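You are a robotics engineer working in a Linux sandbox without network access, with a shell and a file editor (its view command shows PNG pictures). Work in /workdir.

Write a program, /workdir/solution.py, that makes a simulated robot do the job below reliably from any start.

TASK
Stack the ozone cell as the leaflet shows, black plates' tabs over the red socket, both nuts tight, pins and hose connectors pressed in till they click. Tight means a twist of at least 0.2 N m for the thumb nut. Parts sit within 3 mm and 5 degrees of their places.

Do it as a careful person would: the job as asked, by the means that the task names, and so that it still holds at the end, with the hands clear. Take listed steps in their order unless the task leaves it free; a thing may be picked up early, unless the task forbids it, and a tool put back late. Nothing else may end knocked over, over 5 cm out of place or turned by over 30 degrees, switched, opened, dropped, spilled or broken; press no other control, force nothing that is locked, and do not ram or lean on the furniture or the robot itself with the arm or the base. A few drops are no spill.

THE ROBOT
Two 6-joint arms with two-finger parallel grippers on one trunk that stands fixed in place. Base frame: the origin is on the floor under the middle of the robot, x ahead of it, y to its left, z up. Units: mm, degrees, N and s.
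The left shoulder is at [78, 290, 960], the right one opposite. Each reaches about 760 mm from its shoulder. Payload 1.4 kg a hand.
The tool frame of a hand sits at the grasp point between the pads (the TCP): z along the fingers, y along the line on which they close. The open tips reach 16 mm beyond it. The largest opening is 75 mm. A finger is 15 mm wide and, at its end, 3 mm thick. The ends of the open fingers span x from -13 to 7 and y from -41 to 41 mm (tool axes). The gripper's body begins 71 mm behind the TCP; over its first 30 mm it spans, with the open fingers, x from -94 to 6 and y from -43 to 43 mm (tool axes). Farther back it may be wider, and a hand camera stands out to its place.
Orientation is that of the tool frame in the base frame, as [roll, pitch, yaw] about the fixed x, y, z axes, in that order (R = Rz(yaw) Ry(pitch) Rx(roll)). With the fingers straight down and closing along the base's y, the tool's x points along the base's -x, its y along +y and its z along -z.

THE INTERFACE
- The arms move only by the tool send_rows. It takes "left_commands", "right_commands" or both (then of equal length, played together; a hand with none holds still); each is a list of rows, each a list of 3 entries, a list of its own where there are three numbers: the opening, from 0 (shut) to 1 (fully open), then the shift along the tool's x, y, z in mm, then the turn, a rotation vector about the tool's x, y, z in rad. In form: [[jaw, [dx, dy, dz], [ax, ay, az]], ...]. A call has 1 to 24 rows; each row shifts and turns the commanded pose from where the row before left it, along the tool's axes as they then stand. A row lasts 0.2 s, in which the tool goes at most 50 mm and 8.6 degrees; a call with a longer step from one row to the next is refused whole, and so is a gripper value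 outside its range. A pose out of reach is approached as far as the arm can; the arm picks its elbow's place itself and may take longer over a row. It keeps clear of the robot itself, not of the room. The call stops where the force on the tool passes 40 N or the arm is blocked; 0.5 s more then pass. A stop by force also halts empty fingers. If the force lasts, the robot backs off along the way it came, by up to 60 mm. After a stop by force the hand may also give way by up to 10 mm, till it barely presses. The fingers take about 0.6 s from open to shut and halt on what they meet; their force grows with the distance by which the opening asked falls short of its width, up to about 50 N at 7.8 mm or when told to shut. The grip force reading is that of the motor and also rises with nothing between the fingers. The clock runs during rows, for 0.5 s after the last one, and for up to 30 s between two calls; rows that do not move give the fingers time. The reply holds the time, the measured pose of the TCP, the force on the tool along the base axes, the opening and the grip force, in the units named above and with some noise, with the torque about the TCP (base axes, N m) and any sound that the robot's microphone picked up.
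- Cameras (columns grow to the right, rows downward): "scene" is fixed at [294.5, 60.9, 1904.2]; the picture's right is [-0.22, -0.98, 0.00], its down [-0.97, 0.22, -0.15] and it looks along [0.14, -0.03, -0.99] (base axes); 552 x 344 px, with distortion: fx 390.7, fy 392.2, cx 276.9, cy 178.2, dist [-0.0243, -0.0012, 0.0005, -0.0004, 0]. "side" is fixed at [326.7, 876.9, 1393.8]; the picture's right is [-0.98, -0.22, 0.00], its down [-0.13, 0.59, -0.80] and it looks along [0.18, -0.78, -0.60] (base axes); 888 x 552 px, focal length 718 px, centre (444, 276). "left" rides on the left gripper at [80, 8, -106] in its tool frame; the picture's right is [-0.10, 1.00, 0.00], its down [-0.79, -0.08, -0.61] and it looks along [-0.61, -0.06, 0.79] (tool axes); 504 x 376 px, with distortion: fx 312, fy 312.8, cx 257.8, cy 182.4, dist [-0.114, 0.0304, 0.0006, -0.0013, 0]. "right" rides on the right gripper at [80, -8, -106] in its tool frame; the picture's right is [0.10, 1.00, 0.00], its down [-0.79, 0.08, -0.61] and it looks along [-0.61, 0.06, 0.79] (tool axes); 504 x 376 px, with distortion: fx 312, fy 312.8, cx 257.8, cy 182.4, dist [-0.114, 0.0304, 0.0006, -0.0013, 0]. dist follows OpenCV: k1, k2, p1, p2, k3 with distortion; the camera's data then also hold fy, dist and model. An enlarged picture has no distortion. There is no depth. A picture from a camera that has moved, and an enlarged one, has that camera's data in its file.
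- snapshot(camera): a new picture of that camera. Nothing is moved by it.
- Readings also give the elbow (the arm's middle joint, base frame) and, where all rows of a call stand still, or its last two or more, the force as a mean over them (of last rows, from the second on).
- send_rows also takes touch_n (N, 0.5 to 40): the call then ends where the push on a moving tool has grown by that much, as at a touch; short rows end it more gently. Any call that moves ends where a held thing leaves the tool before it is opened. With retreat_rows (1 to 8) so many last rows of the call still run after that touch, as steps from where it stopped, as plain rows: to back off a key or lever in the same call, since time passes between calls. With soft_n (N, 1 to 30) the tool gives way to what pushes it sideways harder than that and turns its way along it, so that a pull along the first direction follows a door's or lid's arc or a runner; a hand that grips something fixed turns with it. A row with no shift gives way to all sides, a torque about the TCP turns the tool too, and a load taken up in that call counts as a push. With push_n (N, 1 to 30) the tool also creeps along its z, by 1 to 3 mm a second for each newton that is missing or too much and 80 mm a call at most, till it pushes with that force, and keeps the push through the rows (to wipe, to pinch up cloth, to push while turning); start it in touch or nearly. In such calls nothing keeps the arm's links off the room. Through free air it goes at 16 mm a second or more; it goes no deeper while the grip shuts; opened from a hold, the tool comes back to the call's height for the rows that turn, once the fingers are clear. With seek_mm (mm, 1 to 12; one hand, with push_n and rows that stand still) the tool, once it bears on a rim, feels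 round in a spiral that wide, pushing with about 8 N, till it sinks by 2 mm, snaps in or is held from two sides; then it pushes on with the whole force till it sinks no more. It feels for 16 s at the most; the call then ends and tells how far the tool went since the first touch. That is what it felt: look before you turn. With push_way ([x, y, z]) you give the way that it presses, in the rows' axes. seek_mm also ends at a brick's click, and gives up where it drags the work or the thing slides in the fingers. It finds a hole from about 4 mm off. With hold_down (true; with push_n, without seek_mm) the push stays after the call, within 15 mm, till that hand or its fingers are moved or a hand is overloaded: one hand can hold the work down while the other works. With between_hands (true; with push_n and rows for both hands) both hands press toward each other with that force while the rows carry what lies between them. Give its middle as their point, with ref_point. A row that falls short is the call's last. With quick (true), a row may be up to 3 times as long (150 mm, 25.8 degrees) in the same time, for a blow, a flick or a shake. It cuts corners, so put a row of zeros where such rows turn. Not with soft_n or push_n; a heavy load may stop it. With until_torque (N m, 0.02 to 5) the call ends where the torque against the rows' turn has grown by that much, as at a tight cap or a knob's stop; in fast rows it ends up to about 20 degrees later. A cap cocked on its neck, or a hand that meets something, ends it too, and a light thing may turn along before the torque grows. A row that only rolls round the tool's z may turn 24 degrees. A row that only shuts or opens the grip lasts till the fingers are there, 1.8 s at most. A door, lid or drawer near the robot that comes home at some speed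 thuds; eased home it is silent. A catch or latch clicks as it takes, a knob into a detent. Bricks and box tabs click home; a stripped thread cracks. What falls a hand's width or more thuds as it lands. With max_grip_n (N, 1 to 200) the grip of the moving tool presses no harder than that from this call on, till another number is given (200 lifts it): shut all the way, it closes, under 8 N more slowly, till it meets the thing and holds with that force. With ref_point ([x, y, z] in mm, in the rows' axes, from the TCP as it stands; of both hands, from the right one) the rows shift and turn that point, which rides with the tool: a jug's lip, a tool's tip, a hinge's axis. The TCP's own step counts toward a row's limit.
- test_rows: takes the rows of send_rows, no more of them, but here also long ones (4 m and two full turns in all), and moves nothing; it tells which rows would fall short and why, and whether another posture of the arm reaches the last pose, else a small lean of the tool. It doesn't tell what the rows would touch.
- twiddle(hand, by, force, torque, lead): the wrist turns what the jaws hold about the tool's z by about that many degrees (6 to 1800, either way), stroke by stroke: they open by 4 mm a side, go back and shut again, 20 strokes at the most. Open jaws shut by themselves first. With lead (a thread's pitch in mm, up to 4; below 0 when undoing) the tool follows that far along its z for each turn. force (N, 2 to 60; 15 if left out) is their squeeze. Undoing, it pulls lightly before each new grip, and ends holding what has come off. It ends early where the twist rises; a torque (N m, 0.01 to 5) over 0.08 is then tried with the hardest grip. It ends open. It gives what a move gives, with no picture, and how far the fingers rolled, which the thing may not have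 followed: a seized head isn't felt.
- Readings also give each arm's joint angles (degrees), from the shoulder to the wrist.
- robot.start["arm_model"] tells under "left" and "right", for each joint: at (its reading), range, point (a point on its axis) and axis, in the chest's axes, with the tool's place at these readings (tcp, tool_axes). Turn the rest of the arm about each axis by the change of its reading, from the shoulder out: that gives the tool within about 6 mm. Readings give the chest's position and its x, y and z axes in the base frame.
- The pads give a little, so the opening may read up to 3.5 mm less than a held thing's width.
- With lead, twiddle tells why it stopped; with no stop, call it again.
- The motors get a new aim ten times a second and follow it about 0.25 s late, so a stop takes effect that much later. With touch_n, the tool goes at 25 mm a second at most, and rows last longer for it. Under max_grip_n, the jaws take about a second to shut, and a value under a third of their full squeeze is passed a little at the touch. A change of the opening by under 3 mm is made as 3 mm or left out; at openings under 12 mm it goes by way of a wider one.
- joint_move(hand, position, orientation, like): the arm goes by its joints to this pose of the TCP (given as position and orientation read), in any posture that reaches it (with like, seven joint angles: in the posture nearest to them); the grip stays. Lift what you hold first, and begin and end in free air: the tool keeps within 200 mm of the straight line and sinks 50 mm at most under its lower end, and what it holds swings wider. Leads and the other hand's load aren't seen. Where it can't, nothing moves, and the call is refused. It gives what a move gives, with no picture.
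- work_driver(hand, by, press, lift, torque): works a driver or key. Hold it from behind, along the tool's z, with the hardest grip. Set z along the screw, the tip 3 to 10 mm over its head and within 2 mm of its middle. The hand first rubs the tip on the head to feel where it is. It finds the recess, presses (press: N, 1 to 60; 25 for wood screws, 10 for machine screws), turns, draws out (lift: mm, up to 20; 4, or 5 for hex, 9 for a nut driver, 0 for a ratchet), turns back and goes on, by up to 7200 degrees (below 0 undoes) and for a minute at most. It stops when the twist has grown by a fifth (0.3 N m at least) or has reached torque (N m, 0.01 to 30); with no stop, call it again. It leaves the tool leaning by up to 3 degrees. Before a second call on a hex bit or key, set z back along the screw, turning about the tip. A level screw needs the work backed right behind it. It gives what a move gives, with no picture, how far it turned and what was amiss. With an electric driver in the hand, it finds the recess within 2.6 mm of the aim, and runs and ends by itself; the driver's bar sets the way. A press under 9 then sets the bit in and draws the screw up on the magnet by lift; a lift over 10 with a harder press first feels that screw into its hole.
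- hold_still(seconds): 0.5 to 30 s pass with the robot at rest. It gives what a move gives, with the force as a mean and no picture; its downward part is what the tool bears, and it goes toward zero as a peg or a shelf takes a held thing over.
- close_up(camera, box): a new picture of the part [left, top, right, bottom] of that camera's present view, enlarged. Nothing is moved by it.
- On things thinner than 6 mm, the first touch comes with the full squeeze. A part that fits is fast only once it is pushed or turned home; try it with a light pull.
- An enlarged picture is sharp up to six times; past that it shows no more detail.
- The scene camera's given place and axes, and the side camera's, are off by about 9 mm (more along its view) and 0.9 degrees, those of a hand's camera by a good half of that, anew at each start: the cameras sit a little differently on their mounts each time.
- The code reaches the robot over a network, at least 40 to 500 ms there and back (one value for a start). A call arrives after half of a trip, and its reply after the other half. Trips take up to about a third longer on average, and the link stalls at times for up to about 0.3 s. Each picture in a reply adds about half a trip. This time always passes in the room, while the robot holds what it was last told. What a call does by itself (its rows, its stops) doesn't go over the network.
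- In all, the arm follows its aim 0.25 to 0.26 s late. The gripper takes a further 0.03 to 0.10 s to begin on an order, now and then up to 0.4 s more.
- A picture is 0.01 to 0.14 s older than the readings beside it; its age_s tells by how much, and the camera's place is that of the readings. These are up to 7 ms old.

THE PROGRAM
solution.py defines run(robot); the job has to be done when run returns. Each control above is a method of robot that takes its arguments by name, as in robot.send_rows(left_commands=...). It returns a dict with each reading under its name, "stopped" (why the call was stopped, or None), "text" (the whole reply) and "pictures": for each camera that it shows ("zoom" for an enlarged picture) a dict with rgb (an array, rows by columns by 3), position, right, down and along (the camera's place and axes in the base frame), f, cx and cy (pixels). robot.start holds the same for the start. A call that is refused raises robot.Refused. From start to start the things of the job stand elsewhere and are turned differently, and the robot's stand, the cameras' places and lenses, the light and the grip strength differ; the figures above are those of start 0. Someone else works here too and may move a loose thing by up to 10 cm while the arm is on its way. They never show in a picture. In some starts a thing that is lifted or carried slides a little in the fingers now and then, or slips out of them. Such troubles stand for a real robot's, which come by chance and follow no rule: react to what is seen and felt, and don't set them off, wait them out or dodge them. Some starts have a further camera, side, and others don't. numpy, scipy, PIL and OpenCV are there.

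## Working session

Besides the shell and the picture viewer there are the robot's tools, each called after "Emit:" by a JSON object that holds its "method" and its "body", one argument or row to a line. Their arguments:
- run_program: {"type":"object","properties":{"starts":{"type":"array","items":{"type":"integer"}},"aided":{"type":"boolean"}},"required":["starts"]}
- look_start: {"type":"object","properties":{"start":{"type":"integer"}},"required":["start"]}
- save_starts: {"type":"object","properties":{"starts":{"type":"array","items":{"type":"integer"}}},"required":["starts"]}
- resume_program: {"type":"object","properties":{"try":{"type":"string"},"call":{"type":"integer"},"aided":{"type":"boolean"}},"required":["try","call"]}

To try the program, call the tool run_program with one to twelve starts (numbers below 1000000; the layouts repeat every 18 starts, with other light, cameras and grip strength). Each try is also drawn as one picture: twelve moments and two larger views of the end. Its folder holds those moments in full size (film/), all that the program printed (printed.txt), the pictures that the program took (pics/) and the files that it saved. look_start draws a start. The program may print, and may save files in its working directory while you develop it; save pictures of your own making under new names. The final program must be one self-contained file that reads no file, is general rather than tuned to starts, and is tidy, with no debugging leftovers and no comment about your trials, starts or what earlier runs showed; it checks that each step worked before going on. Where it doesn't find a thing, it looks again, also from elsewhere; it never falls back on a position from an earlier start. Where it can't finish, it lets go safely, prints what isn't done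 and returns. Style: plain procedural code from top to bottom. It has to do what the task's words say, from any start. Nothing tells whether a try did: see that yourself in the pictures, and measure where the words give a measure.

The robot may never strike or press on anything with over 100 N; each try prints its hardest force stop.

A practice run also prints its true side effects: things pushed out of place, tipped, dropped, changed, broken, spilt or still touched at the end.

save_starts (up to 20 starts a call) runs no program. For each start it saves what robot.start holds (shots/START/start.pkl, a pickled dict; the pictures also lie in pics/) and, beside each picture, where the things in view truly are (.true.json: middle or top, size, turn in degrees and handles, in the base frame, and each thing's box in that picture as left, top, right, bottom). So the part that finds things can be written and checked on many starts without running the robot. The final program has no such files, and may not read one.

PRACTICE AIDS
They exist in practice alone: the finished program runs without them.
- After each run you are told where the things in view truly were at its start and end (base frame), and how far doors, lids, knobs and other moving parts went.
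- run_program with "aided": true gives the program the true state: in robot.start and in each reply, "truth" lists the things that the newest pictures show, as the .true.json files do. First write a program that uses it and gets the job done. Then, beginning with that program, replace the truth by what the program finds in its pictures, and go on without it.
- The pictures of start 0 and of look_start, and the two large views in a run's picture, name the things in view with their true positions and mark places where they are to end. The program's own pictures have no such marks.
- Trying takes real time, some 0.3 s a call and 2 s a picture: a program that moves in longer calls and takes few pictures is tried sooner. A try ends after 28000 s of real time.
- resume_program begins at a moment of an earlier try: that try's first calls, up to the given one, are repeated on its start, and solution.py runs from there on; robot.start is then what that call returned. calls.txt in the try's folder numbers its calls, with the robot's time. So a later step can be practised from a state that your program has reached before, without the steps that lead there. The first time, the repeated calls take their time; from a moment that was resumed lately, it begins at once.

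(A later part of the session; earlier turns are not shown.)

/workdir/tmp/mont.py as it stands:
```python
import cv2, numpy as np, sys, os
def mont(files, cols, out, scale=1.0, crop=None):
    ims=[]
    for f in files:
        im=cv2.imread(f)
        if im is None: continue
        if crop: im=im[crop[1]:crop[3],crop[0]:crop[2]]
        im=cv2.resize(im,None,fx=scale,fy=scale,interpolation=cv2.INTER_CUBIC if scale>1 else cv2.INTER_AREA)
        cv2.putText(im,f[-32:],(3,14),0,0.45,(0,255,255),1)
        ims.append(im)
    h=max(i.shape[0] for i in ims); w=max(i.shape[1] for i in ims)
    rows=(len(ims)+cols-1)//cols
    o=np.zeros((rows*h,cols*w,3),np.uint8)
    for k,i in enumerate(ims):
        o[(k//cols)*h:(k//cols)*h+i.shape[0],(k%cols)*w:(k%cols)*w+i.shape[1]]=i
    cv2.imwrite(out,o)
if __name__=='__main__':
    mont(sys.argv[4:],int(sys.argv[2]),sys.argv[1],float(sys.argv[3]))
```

```bash
cd /workdir
mkdir -p dev; cat > dev/kin.py <<'E'
import numpy as np
from scipy.spatial.transform import Rotation as Rot
from scipy.optimize import least_squares
import pickle,glob
def Rz(a): c,s=np.cos(a),np.sin(a); return np.array([[c,-s,0],[s,c,0],[0,0,1]])
def Ry(a): c,s=np.cos(a),np.sin(a); return np.array([[c,0,s],[0,1,0],[-s,0,c]])
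def Rx(a): c,s=np.cos(a),np.sin(a); return np.array([[1,0,0],[0,c,-s],[0,s,c]])
def fk(hand,q,P):
    sg=1 if hand=='left' else -1
    q=np.radians(q)
    p=np.array([60,300*sg,960.]); R=Rz(-sg*q[0])
    p=p+R@[P[0],0,P[1]]; R=R@Ry(q[1])
    p=p+R@[0,0,P[2]]; R=R@Ry(q[3])
    p=p+R@[P[3],0,P[4]]; R=R@Ry(q[4])
    p=p+R@[P[5],0,P[6]]; R=R@Rx(-(q[5]-np.pi/2))
    p=p+R@[P[7],0,0]; R=R@Rz(-sg*q[6])
    p=p+R@[P[8],P[10]*sg,P[9]]
    return p,R
D=[]
for s in range(18):
    st=pickle.load(open(f'shots/{s}/start.pkl','rb'))
    for h in ('left','right'):
        m=st['arm_model'][h]
        D.append((h,np.array(m['at']),np.array(m['tcp'])+[0,0,960],np.array(m['tool_axes']).T))
def res(P):
    o=[]
    for h,q,p,R in D:
        a,b=fk(h,q,P); o+=list(a-p)+list(100*Rot.from_matrix(b.T@R).as_rotvec())
    return np.r_[o,0.001*(P-P0)]
P0=np.array([20,0,264,-60,245,0,70.6,0,44,170,0.])
r=least_squares(res,P0); print(r.x.round(2),np.abs(r.fun).max()); print(r.fun[:36].reshape(-1,6).round(2))
print(np.array([d[1] for d in D]).round(0)[:10])
m=pickle.load(open(f'shots/0/start.pkl','rb'))['arm_model']['left']
pts=np.array(m['point']); q=np.radians(m['at'])
R=Rz(-q[0])@Ry(q[1]+q[3]+q[4]); print([(R.T@(pts[k]-pts[4])).round(1) for k in (5,6)],R.T@(np.array(m['tcp'])-pts[4]), R.T@m['axis'][5], R.T@m['axis'][6])
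E
python3 dev/kin.py
```

```text
[  8.37  -7.7  265.95 -59.68 244.59  -6.9  230.55  -6.85  46.19   3.63
   0.53] 2.2221081228858326
[[-0.72 -1.02  0.1  -0.02  0.01  0.01]
 [ 0.48  0.31 -0.41  2.14  1.38 -0.  ]
 [ 0.12 -0.    0.1   0.01  0.02 -0.01]
 [-0.07  0.86 -0.09  1.94  0.28 -0.01]
 [ 0.2   0.23  0.13 -0.01  0.    0.01]
 [ 0.14 -0.26 -0.26  1.52  1.05  0.01]]
[[ 29.  12.   0.  87.  81.  90.  29.]
 [-33.   5.   0. 103.  71.  91. -33.]
 [-19.  11.   0.  91.  78.  90. -19.]
 [ -9.   7.   0. 102.  71.  91.  -9.]
 [ 32.  16.   0.  90.  74.  90.  31.]
 [-34.   5.   0. 104.  71.  91. -34.]
 [ 28.  11.   0.  87.  82.  90.  28.]
 [-33.   4.   0.  98.  78.  91. -33.]
 [ 28.  11.   0.  89.  80.  90.  28.]
 [-26.   5.   0. 103.  72.  90. -26.]]
[array([-39.5,   0. ,  74. ]), array([  0. ,   0.2, 109.3])] [ 38.63828242 -20.30594487 240.31960331] [-9.99996426e-01 -1.02897341e-04  1.94386512e-04] [-2.12028629e-04 -4.46057022e-03 -1.00000175e+00]
```

```bash
cd /workdir; python3 - <<'E'
s=open('dev/kin.py').read()
s=s.replace("Rx(-(q[5]-np.pi/2))","Rx(-sg*(q[5]-np.pi/2))").replace("P0=np.array([20,0,264,-60,245,0,70.6,0,44,170,0.])","P0=np.array([20,0,264,-60,245,0,74,0,43.6,166.3,0.])").replace("0.001*(P-P0)","0.1*(P-P0)")
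open('dev/kin.py','w').write(s)
E
python3 dev/kin.py
```

```text
[ 2.0080e+01 -1.0000e-02  2.6389e+02 -6.0170e+01  2.4494e+02  2.0000e-02
  7.3970e+01  2.0000e-02  4.3990e+01  1.6640e+02 -1.0000e-02] 0.06415858258625917
[[ 0.01  0.05 -0.02 -0.02  0.01  0.01]
 [ 0.02 -0.   -0.02  0.   -0.01 -0.  ]
 [ 0.   -0.01 -0.03  0.01  0.02 -0.01]
 [-0.01  0.05 -0.03  0.01 -0.01 -0.01]
 [ 0.03  0.   -0.   -0.01  0.    0.01]
 [-0.01 -0.02  0.01 -0.    0.01  0.01]]
[[ 29.  12.   0.  87.  81.  90.  29.]
 [-33.   5.   0. 103.  71.  91. -33.]
 [-19.  11.   0.  91.  78.  90. -19.]
 [ -9.   7.   0. 102.  71.  91.  -9.]
 [ 32.  16.   0.  90.  74.  90.  31.]
 [-34.   5.   0. 104.  71.  91. -34.]
 [ 28.  11.   0.  87.  82.  90.  28.]
 [-33.   4.   0.  98.  78.  91. -33.]
 [ 28.  11.   0.  89.  80.  90.  28.]
 [-26.   5.   0. 103.  72.  90. -26.]]
[array([-39.5,   0. ,  74. ]), array([  0. ,   0.2, 109.3])] [ 38.63828242 -20.30594487 240.31960331] [-9.99996426e-01 -1.02897341e-04  1.94386512e-04] [-2.12028629e-04 -4.46057022e-03 -1.00000175e+00]
```

```bash
cd /workdir; cat > dev/lib0.py <<'E'
import numpy as np, cv2, time, pickle
from scipy.spatial.transform import Rotation as Rot
SIDE={'left':1.0,'right':-1.0}
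def rx(a): c,s=np.cos(a),np.sin(a); return np.array([[1,0,0],[0,c,-s],[0,s,c]])
def ry(a): c,s=np.cos(a),np.sin(a); return np.array([[c,0,s],[0,1,0],[-s,0,c]])
def rz(a): c,s=np.cos(a),np.sin(a); return np.array([[c,-s,0],[s,c,0],[0,0,1]])
def pose(R,p):
    T=np.eye(4); T[:3,:3]=R; T[:3,3]=p; return T
def inv(T): return pose(T[:3,:3].T,-T[:3,:3].T@T[:3,3])
def rotvec(R): return Rot.from_matrix(R).as_rotvec()
def rotm(v): return Rot.from_rotvec(v).as_matrix()
rad=np.radians; deg=np.degrees
LOW=rad([-140,-88,16,-88,-88,-118]); HIGH=rad([140,118,175,88,88,118])
def fk(hand,q):
    R=rz(q[0]); p=np.array([60,300*SIDE[hand],960.])+R@[20,0,0]
    R=R@ry(q[1]); p=p+R@[0,0,264]
    R=R@ry(q[2]); p=p+R@[-60,0,245]
    R=R@ry(q[3]); p=p+R@[0,0,74]
    R=R@rx(q[4])@rz(q[5])
    return pose(R,p+R@[44,0,166.4])
def ik(hand,T):
    R=T[:3,:3]; w=T[:3,3]-R@[44,0,166.4]-[60,300*SIDE[hand],960.]
    a=np.arctan2(w[1],w[0]); M=rz(-a)@R
    e=-np.arcsin(np.clip(M[1,2],-1,1)); th=np.arctan2(M[0,2],M[2,2])%(2*np.pi); f=np.arctan2(M[1,0],M[1,1])
    r=np.hypot(w[0],w[1])-20-74*np.sin(th); z=w[2]-74*np.cos(th)
    L=np.hypot(60,245); c=(r*r+z*z-264**2-L*L)/(2*264*L)
    if abs(c)>1: return None
    k=np.arccos(c); b=np.arctan2(r,z)-np.arctan2(L*np.sin(k),264+L*c); k+=np.arctan2(60,245)
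    return np.array([a,b,k,th-b-k,e,f])
def ok(hand,T,m=0):
    q=ik(hand,T); return q is not None and (q>LOW+rad(m)).all() and (q<HIGH-rad(m)).all()
def joints(hand,r):
    a=rad(r[hand+'_joint angles']); s=SIDE[hand]
    return np.array([-s*a[0],a[1],a[3],a[4],-s*(a[5]-np.pi/2),-s*a[6]])
def read(hand,r): return pose(Rot.from_euler('xyz',r[hand+'_orientation'],degrees=True).as_matrix(),r[hand+'_position'])
def down(p,yaw=0,lean=0,way=0):
    "fingers down, turned by yaw, leaning so that they point toward azimuth way (degrees)"
    ax=np.array([np.sin(rad(way)),-np.cos(rad(way)),0])
    return pose(rotm(ax*rad(lean))@rz(rad(yaw))@np.diag([-1.,1,-1]),p)
S={}
def init(robot):
    S['robot']=robot; S['r']=robot.start; S['log']=[]
    for h in SIDE:
        S[h]={'cmd':read(h,robot.start),'jaw':1.0}
def now(h): return read(h,S['r'])
def rows_to(T0,T1,jaw,mm=45,dg=8):
    D=inv(T0)@T1; w=rotvec(D[:3,:3]); n=int(max(1,np.ceil(np.linalg.norm(D[:3,3])/mm),np.ceil(deg(np.linalg.norm(w))/dg)))
    return [pose(T0[:3,:3]@rotm(w*k/n),T0[:3,3]+(T1[:3,3]-T0[:3,3])*k/n) for k in range(1,n+1)]
def send(h,Ts,jaw=None,**kw):
    if jaw is not None: S[h]['jaw']=jaw
    for i in range(0,len(Ts),24):
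        rows=[]
        for T in Ts[i:i+24]:
            D=inv(S[h]['cmd'])@T; rows.append([S[h]['jaw'],D[:3,3].tolist(),rotvec(D[:3,:3]).tolist()]); S[h]['cmd']=T
        r=S['robot'].send_rows(**{h+'_commands':rows},**kw); S['r']=r
        if r['stopped']: print('STOP',h,r['stopped']); break
    return r
def line(h,T,mm=45,dg=8,**kw): return send(h,rows_to(S[h]['cmd'],T,S[h]['jaw'],mm,dg),**kw)
def swing(h,T,**kw):
    q0=ik(h,S[h]['cmd']); q1=ik(h,T)
    for n in range(1,200):
        Ts=[fk(h,q0+(q1-q0)*k/n) for k in range(n+1)]
        if all(np.linalg.norm(a[:3,3]-b[:3,3])<45 and deg(np.linalg.norm(rotvec(a[:3,:3].T@b[:3,:3])))<8 for a,b in zip(Ts,Ts[1:])): break
    return send(h,Ts[1:],**kw)
def shot(cam,name,box=None):
    r=S['robot'].snapshot(camera=cam) if box is None else S['robot'].close_up(camera=cam,box=box)
    p=r['pictures'][cam if box is None else 'zoom']
    d={'pic':p,'cam':cam,'r':{k:v for k,v in S['r'].items() if k not in('pictures','arm_model')},'cmd':{h:S[h]['cmd'] for h in SIDE}}
    pickle.dump(d,open(name+'.pkl','wb')); cv2.imwrite(name+'.png',p['rgb'][:,:,::-1])
    return p
def project(p,X):
    R=np.array([p['right'],p['down'],p['along']]); c=(np.atleast_2d(X)-p['position'])@R.T
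    x=c[:,:2]/c[:,2:]
    if 'dist' in p:
        k1,k2,p1,p2,k3=p['dist']; r2=(x*x).sum(1); g=1+k1*r2+k2*r2**2+k3*r2**3; a,b=x.T
        x=np.c_[a*g+2*p1*a*b+p2*(r2+2*a*a),b*g+p1*(r2+2*b*b)+2*p2*a*b]
    return x*[p['f'],p.get('fy',p['f'])]+[p['cx'],p['cy']]
def rep(tag,h):
    r=S['r']; E=inv(S[h]['cmd'])@now(h); qc=ik(h,S[h]['cmd'])
    print(tag,'t',r.get('clock'),r[h+'_position'],r[h+'_orientation'],'F',r[h+'_force'],'w',r[h+'_grip_width'],r[h+'_grip_force'],'dq',None if qc is None else deg(ik(h,now(h))-qc).round(2) if ik(h,now(h)) is not None else None,r['stopped'] or '')
E
cat > dev/e2.py <<'E'
def run(robot):
    init(robot); s=robot.start
    swing('left',down([200,560,1000],40)); rep('park','left')
    sc=s['pictures']['scene']
    for n,X in dict(base=[555,70,750],gas=[485,368,760],pl=[650,388,760],end=[667,190,750],cg=[717,22,760],hold=[440,-365,770],rack=[400,-180,760]).items():
        u,v=project(sc,X)[0]; shot('scene','s_'+n,[int(u-46),int(v-29),int(u+46),int(v+29)])
    k=0
    for p,yaw,lean,way in [([470,370,850],0,0,0),([470,370,830],90,0,0),([470,370,830],-90,0,0),([640,380,830],0,30,0),([600,380,810],90,20,0),([600,380,810],-90,20,0),([400,370,900],0,-15,0),([400,370,850],45,10,90),([400,370,850],-45,10,-90),([520,370,830],0,10,0),
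                           ([540,80,900],0,25,-25),([540,80,880],90,15,-25),([540,80,880],-90,15,-25),([520,70,850],0,45,-25),([640,190,830],0,35,-10)]:
        T=down(p,yaw,lean,way)
        if not ok('left',T): print('no',p,yaw,ik('left',T)); continue
        swing('left',T); rep(str(k),'left'); shot('left','l%02d'%k); k+=1
    swing('left',down([300,400,1000],0))
    k=0
    for p,yaw,lean,way in [([440,-30,830],30,0,0),([440,0,800],35,30,35),([470,-290,830],0,20,0),([440,-360,900],0,0,0),([380,-430,830],0,0,0),([480,-370,880],0,40,0),([440,-180,830],90,0,0),([440,-180,830],-90,0,0),([560,-180,830],-90,20,10)]:
        T=down(p,yaw,lean,way)
        if not ok('right',T): print('no',p,yaw,ik('right',T)); continue
        C=S['right']['cmd'].copy(); C[2,3]=max(C[2,3],900)
        if ok('right',C): swing('right',C)
        C=T.copy(); C[2,3]=max(C[2,3],900)
        if ok('right',C): swing('right',C)
        swing('right',T); rep(str(k),'right'); shot('right','r%02d'%k); k+=1
E
cat dev/lib0.py dev/e2.py > solution.py
```

```text
(no output)
```

Emit:
{"method": "run_program", "body": {
  "starts": [0]
}}

```text
start 0: the program ran to its end; ended at 95 s after 73 calls; force stops 0; side effects: none; picture: runs/005_start0/film.png
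truly, at the start (base frame, mm): cell gasket middle [444.0, 368.0, 759.0], turned -89.0 degrees; anode plate middle [610.0, 387.0, 758.0], turned -89.0 degrees; cell gasket middle [527.0, 369.0, 759.0], turned -89.0 degrees; cathode plate middle [693.0, 388.0, 758.0], turned -89.0 degrees; cell gasket middle [400.0, -180.0, 759.0], turned -90.0 degrees; anode plate middle [649.0, -163.0, 758.0], turned -90.0 degrees; cell gasket middle [483.0, -180.0, 759.0], turned -90.0 degrees; cathode plate middle [566.0, -163.0, 758.0], turned -90.0 degrees; cell gasket middle [717.0, 22.0, 759.0], turned -90.0 degrees; end plate middle [667.0, 190.0, 749.0], turned 94.0 degrees; spacer bush middle [481.0, -63.0, 745.0], turned 43.0 degrees; spacer bush middle [380.0, 376.0, 745.0], turned -109.0 degrees; thumb nut middle [440.0, -18.0, 748.0], turned 90.0 degrees; hose connector middle [364.0, -434.0, 748.0], turned -147.0 degrees; red terminal pin middle [471.0, -353.0, 787.0], turned -158.0 degrees; thumb nut middle [413.0, 33.0, 748.0], turned 88.0 degrees
truly, at the end (base frame, mm): cell gasket middle [444.0, 368.0, 759.0], turned -89.0 degrees; anode plate middle [610.0, 387.0, 758.0], turned -89.0 degrees; cell gasket middle [527.0, 369.0, 759.0], turned -89.0 degrees; cathode plate middle [693.0, 388.0, 758.0], turned -89.0 degrees; cell gasket middle [400.0, -180.0, 759.0], turned -90.0 degrees; anode plate middle [649.0, -163.0, 758.0], turned -90.0 degrees; cell gasket middle [483.0, -180.0, 759.0], turned -90.0 degrees; cathode plate middle [566.0, -163.0, 758.0], turned -90.0 degrees; cell gasket middle [717.0, 22.0, 759.0], turned -90.0 degrees; end plate middle [667.0, 190.0, 749.0], turned 94.0 degrees; spacer bush middle [481.0, -63.0, 745.0], turned 43.0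 degrees; spacer bush middle [380.0, 376.0, 745.0], turned -109.0 degrees; thumb nut middle [440.0, -18.0, 748.0], turned 90.0 degrees; hose connector middle [364.0, -434.0, 748.0], turned -147.0 degrees; red terminal pin middle [471.0, -353.0, 787.0], turned -158.0 degrees; thumb nut middle [413.0, 33.0, 748.0], turned 88.0 degrees
t 21.7 [599.7, 379.0, 802.7] [-160.6, 0.2, -90.7] F [4.2, 0.7, -0.1] w 75.0 0.0 dq [-0.15  1.13 -0.63  0.09 -0.15  0.63] 
5 t 27.1 [597.5, 381.4, 801.5] [160.9, 0.3, 90.2] F [1.4, 0.2, -0.6] w 75.0 0.1 dq [ 0.24  0.97 -0.1   0.05  0.23 -0.04] 
6 t 30.5 [399.6, 368.6, 894.3] [-179.6, -15.4, 179.5] F [3.6, 0.5, -0.4] w 75.0 0.1 dq [-0.14  0.51  0.6  -0.67  0.24  0.32] 
7 t 32.7 [400.2, 369.4, 846.8] [172.7, 6.1, -136.0] F [2.3, -0.5, -1.8] w 75.0 0.1 dq [ 0.02  1.07 -0.74  0.48  0.38  0.56] 
8 t 35.9 [397.8, 371.7, 847.0] [-173.1, 6.8, 135.7] F [-1.4, -0.3, -1.1] w 75.0 0.1 dq [ 0.19 -0.13  0.94 -0.86 -0.32 -0.11] 
9 t 37.9 [518.4, 369.6, 831.9] [-179.9, 10.1, 179.7] F [-4.7, -0.5, -0.9] w 75.0 0.0 dq [ 0.01 -0.64  0.72 -0.15  0.17  0.3 ] 
10 t 40.3 [539.2, 80.9, 892.5] [-169.4, 21.7, -178.5] F [-1.8, 0.4, -1.7] w 75.0 0.1 dq [ 0.05  1.   -0.31  0.28  0.12  0.57] 
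11 t 43.5 [538.1, 78.5, 873.1] [-166.6, -5.8, -91.4] F [3.0, -0.3, 0.3] w 75.0 0.0 dq [-0.29  0.5   0.54 -0.64 -0.27  0.46] 
12 t 48.9 [539.5, 81.0, 881.7] [166.1, 6.4, 89.2] F [2.3, -0.3, 1.3] w 75.0 0.0 dq [ 0.07 -0.76  1.06 -0.58  0.01  0.09] 
13 t 52.1 [517.3, 69.5, 843.7] [-158.2, 39.1, -172.7] F [3.2, -1.7, -0.2] w 75.0 0.0 dq [-0.24  0.72 -0.26  0.63 -0.12  0.34] 
14 t 53.6 [640.1, 188.5, 832.3] [-172.7, 35.0, -177.7] F [-4.2, 1.6, -0.4] w 75.0 0.2 dq [-0.1  -0.71  1.1  -1.04  0.11 -0.13] 
0 t 61.1 [442.6, -30.8, 832.2] [179.6, 0.8, -150.0] F [0.3, 0.7, -0.3] w 75.0 0.0 dq [-0.35 -0.88  1.07 -1.02 -0.33 -0.35] 
1 t 63.9 [441.2, 2.3, 806.9] [179.4, 30.4, -145.5] F [1.0, 0.4, 1.2] w 75.0 0.1 dq [-0.03 -0.6  -0.62  0.79 -0.34  0.39] 
2 t 68.5 [472.3, -290.2, 835.4] [-179.6, 20.7, 180.0] F [-0.2, 0.7, 1.5] w 75.0 0.1 dq [ 0.14 -0.61 -0.3   0.22  0.47  0.12] 
3 t 71.7 [439.2, -361.0, 902.8] [-179.6, 0.5, 179.8] F [-2.7, 1.2, -0.2] w 75.0 0.1 dq [-0.04 -0.82  0.61 -0.34  0.33  0.16] 
4 t 75.0 [381.2, -430.8, 833.4] [-179.2, 0.6, 180.0] F [0.3, 0.1, 0.7] w 75.0 0.0 dq [ 0.19 -0.78  0.29 -0.34  0.55  0.19] 
5 t 78.8 [480.7, -373.3, 886.3] [-179.3, 40.4, -179.8] F [-0.4, 0.0, 0.9] w 75.0 0.0 dq [-0.25 -0.68 -0.51  0.73  0.34 -0.29] 
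6 t 84.0 [441.5, -178.8, 834.2] [-179.4, 0.8, -90.6] F [-0.4, 0.1, 1.0] w 75.0 0.0 dq [-0.15 -0.7   0.01 -0.18 -0.49  0.46] 
7 t 91.6 [442.9, -179.3, 832.0] [179.3, -0.1, 90.2] F [-0.2, 0.0, 0.3] w 75.0 0.0 dq [ 0.03 -0.15 -0.24 -0.32  0.04 -0.17] 
8 t 95.0 [562.8, -178.8, 836.5] [159.5, -3.5, 90.4] F [-0.1, -0.3, 1.3] w 75.0 0.0 dq [ 0.14 -0.55 -0.35  0.11  0.14  0.35]
```

```bash
cd /workdir; d=$(ls -d runs/* | tail -1); cat $d/printed.txt | cut -c1-200; python3 tmp/mont.py tmp/m1.png 4 0.9 $d/l*.png;  python3 tmp/mont.py tmp/m2.png 3 1 $d/r*.png; python3 tmp/mont.py tmp/m3.png 3 1 $d/s_*.png
```

```text
park t 2.8 [200.7, 560.1, 999.3] [179.6, 0.0, -140.0] F [-0.9, -2.4, -1.9] w 75.0 0.0 dq [-0.28 -0.04  0.21 -0.3  -0.38 -0.28] 
0 t 6.6 [465.3, 368.3, 852.7] [-179.8, -0.1, -179.9] F [-2.6, -0.6, -0.7] w 75.0 0.1 dq [-0.05 -1.26  1.62 -0.23  0.18 -0.15] 
1 t 9.8 [468.3, 368.3, 825.6] [179.4, -0.2, -90.4] F [1.1, -0.2, 0.1] w 75.0 0.1 dq [-0.16  0.57  0.13 -0.07  0.03  0.24] 
2 t 15.3 [468.4, 371.8, 825.3] [-179.3, 0.2, 90.3] F [2.1, 0.9, 0.6] w 75.0 0.1 dq [ 0.33  0.77 -0.17  0.11  0.15  0.03] 
3 t 18.5 [637.8, 378.3, 834.9] [179.4, 30.0, 179.5] F [-2.4, -0.2, 0.9] w 75.0 0.0 dq [-0.29 -1.22  1.24 -0.08 -0.49  0.18] 
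4 t 21.7 [599.7, 379.0, 802.7] [-160.6, 0.2, -90.7] F [4.2, 0.7, -0.1] w 75.0 0.0 dq [-0.15  1.13 -0.63  0.09 -0.15  0.63] 
5 t 27.1 [597.5, 381.4, 801.5] [160.9, 0.3, 90.2] F [1.4, 0.2, -0.6] w 75.0 0.1 dq [ 0.24  0.97 -0.1   0.05  0.23 -0.04] 
6 t 30.5 [399.6, 368.6, 894.3] [-179.6, -15.4, 179.5] F [3.6, 0.5, -0.4] w 75.0 0.1 dq [-0.14  0.51  0.6  -0.67  0.24  0.32] 
7 t 32.7 [400.2, 369.4, 846.8] [172.7, 6.1, -136.0] F [2.3, -0.5, -1.8] w 75.0 0.1 dq [ 0.02  1.07 -0.74  0.48  0.38  0.56] 
8 t 35.9 [397.8, 371.7, 847.0] [-173.1, 6.8, 135.7] F [-1.4, -0.3, -1.1] w 75.0 0.1 dq [ 0.19 -0.13  0.94 -0.86 -0.32 -0.11] 
9 t 37.9 [518.4, 369.6, 831.9] [-179.9, 10.1, 179.7] F [-4.7, -0.5, -0.9] w 75.0 0.0 dq [ 0.01 -0.64  0.72 -0.15  0.17  0.3 ] 
10 t 40.3 [539.2, 80.9, 892.5] [-169.4, 21.7, -178.5] F [-1.8, 0.4, -1.7] w 75.0 0.1 dq [ 0.05  1.   -0.31  0.28  0.12  0.57] 
11 t 43.5 [538.1, 78.5, 873.1] [-166.6, -5.8, -91.4] F [3.0, -0.3, 0.3] w 75.0 0.0 dq [-0.29  0.5   0.54 -0.64 -0.27  0.46] 
12 t 48.9 [539.5, 81.0, 881.7] [166.1, 6.4, 89.2] F [2.3, -0.3, 1.3] w 75.0 0.0 dq [ 0.07 -0.76  1.06 -0.58  0.01  0.09] 
13 t 52.1 [517.3, 69.5, 843.7] [-158.2, 39.1, -172.7] F [3.2, -1.7, -0.2] w 75.0 0.0 dq [-0.24  0.72 -0.26  0.63 -0.12  0.34] 
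14 t 53.6 [640.1, 188.5, 832.3] [-172.7, 35.0, -177.7] F [-4.2, 1.6, -0.4] w 75.0 0.2 dq [-0.1  -0.71  1.1  -1.04  0.11 -0.13] 
0 t 61.1 [442.6, -30.8, 832.2] [179.6, 0.8, -150.0] F [0.3, 0.7, -0.3] w 75.0 0.0 dq [-0.35 -0.88  1.07 -1.02 -0.33 -0.35] 
1 t 63.9 [441.2, 2.3, 806.9] [179.4, 30.4, -145.5] F [1.0, 0.4, 1.2] w 75.0 0.1 dq [-0.03 -0.6  -0.62  0.79 -0.34  0.39] 
2 t 68.5 [472.3, -290.2, 835.4] [-179.6, 20.7, 180.0] F [-0.2, 0.7, 1.5] w 75.0 0.1 dq [ 0.14 -0.61 -0.3   0.22  0.47  0.12] 
3 t 71.7 [439.2, -361.0, 902.8] [-179.6, 0.5, 179.8] F [-2.7, 1.2, -0.2] w 75.0 0.1 dq [-0.04 -0.82  0.61 -0.34  0.33  0.16] 
4 t 75.0 [381.2, -430.8, 833.4] [-179.2, 0.6, 180.0] F [0.3, 0.1, 0.7] w 75.0 0.0 dq [ 0.19 -0.78  0.29 -0.34  0.55  0.19] 
5 t 78.8 [480.7, -373.3, 886.3] [-179.3, 40.4, -179.8] F [-0.4, 0.0, 0.9] w 75.0 0.0 dq [-0.25 -0.68 -0.51  0.73  0.34 -0.29] 
6 t 84.0 [441.5, -178.8, 834.2] [-179.4, 0.8, -90.6] F [-0.4, 0.1, 1.0] w 75.0 0.0 dq [-0.15 -0.7   0.01 -0.18 -0.49  0.46] 
7 t 91.6 [442.9, -179.3, 832.0] [179.3, -0.1, 90.2] F [-0.2, 0.0, 0.3] w 75.0 0.0 dq [ 0.03 -0.15 -0.24 -0.32  0.04 -0.17] 
8 t 95.0 [562.8, -178.8, 836.5] [159.5, -3.5, 90.4] F [-0.1, -0.3, 1.3] w 75.0 0.0 dq [ 0.14 -0.55 -0.35  0.11  0.14  0.35] 
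```

View /workdir/tmp/m1.png

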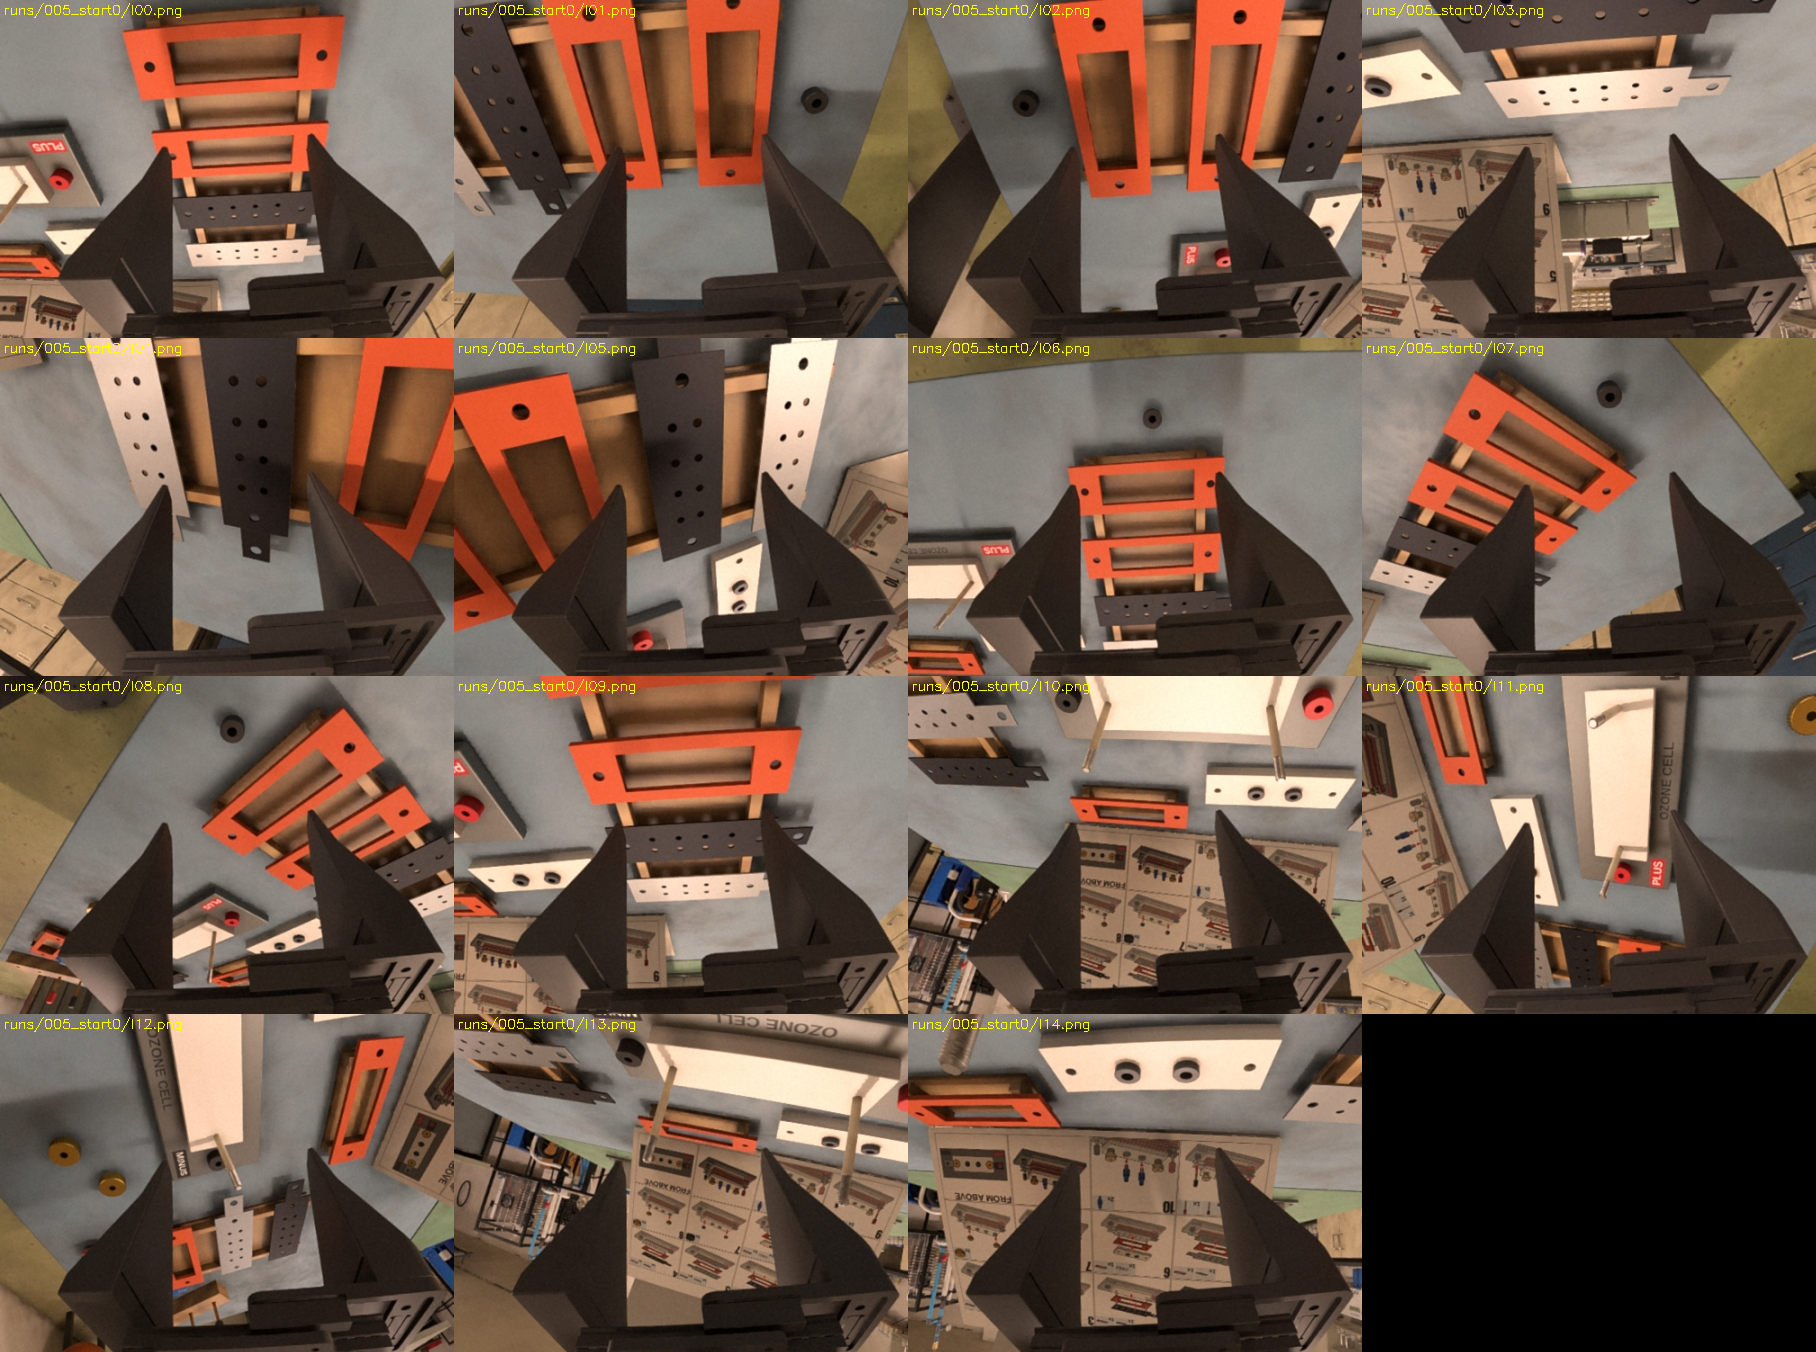

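View /workdir/tmp/m2.png

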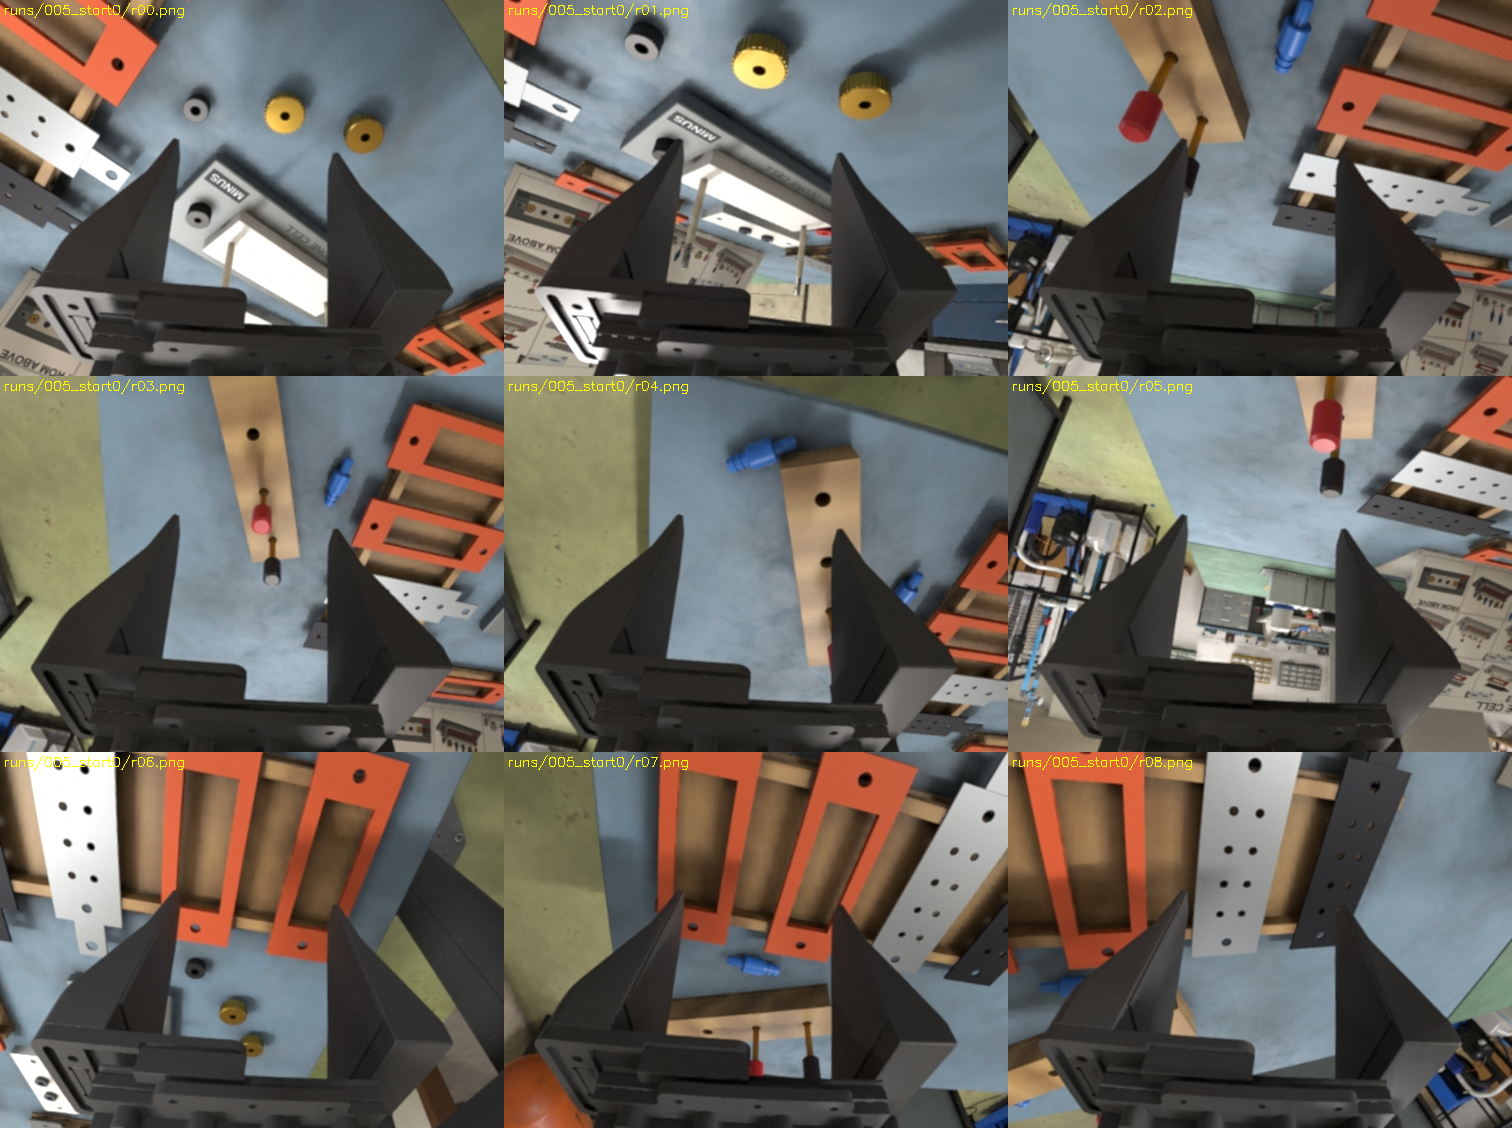

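View /workdir/tmp/m3.png

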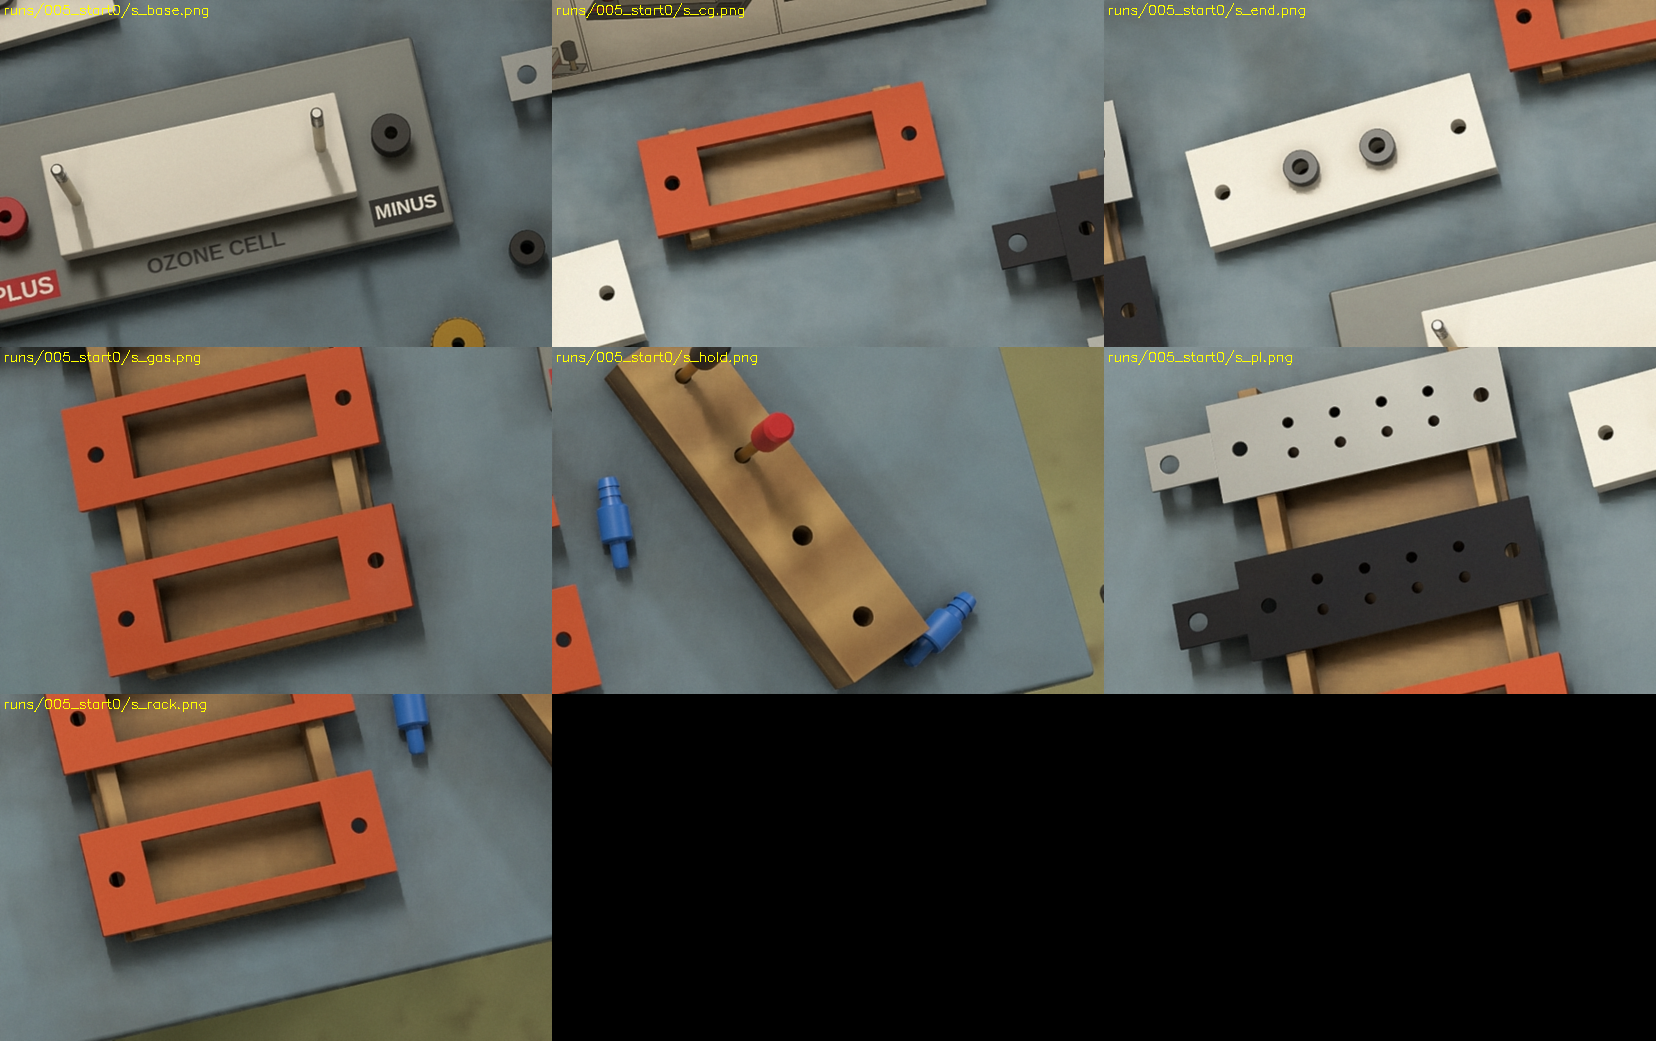

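```bash
cd /workdir
cat > dev/meas.py <<'E'
import sys; sys.path.insert(0,'dev')
from lib0 import *
def back(p,uv,z):
    R=np.array([p['right'],p['down'],p['along']]); d=np.c_[(np.atleast_2d(uv)-[p['cx'],p['cy']])/p['f'],np.ones(len(np.atleast_2d(uv)))]@R
    return p['position']+d*((z-p['position'][2])/d[:,2])[:,None]
def rect(name,z,c1,c2,L=None,w=125,h=55,s=6):
    p=pickle.load(open(f'runs/005_start0/{name}.pkl','rb'))['pic']
    a,b=back(p,[c1,c2],z); c=(a+b)/2; e=(b-a)/np.linalg.norm(b-a); n=np.cross(e,[0,0,1]); print(name,'dist',np.linalg.norm(b-a),c)
    X,Y=np.meshgrid(np.arange(-w*s,w*s)/s,np.arange(-h*s,h*s)/s)
    uv=project(p,c+X.reshape(-1,1)*e+Y.reshape(-1,1)*n).astype(np.float32)-0.5
    im=cv2.remap(p['rgb'][:,:,::-1],uv[:,0].reshape(X.shape),uv[:,1].reshape(X.shape),cv2.INTER_CUBIC).copy()
    for x in range(-w//10*10+10,w,10):
        for y in range(-h//10*10+10,h,10): cv2.drawMarker(im,((x+w)*s,(y+h)*s),(0,255,0),0,5)
        cv2.putText(im,str(x),((x+w)*s-8,12),0,0.4,(0,255,255))
    for y in range(-h//10*10+10,h,10): cv2.putText(im,str(y),(0,(y+h)*s+4),0,0.4,(0,255,255))
    return im
o=[rect('s_gas',762,[126.5,272],[376.5,213.5],h=32),rect('s_pl',759,[136.5,102.5],[377.5,48],h=32),rect('s_end',752,[119,192.5],[355,127],h=32),rect('s_base',765,[77,203],[322,148.5])]
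cv2.imwrite('tmp/m1.png',np.vstack(o))
E
python3 dev/meas.py
```

```text
s_gas dist 124.75147618393584 [455.36909338 385.50073095 762.        ]
s_pl dist 124.50573225447454 [704.9103368  389.33486096 759.        ]
s_end dist 124.26858174335824 [678.32986231 207.94125347 752.        ]
s_base dist 124.5690431041311 [561.37143048 107.08937024 765.        ]
```

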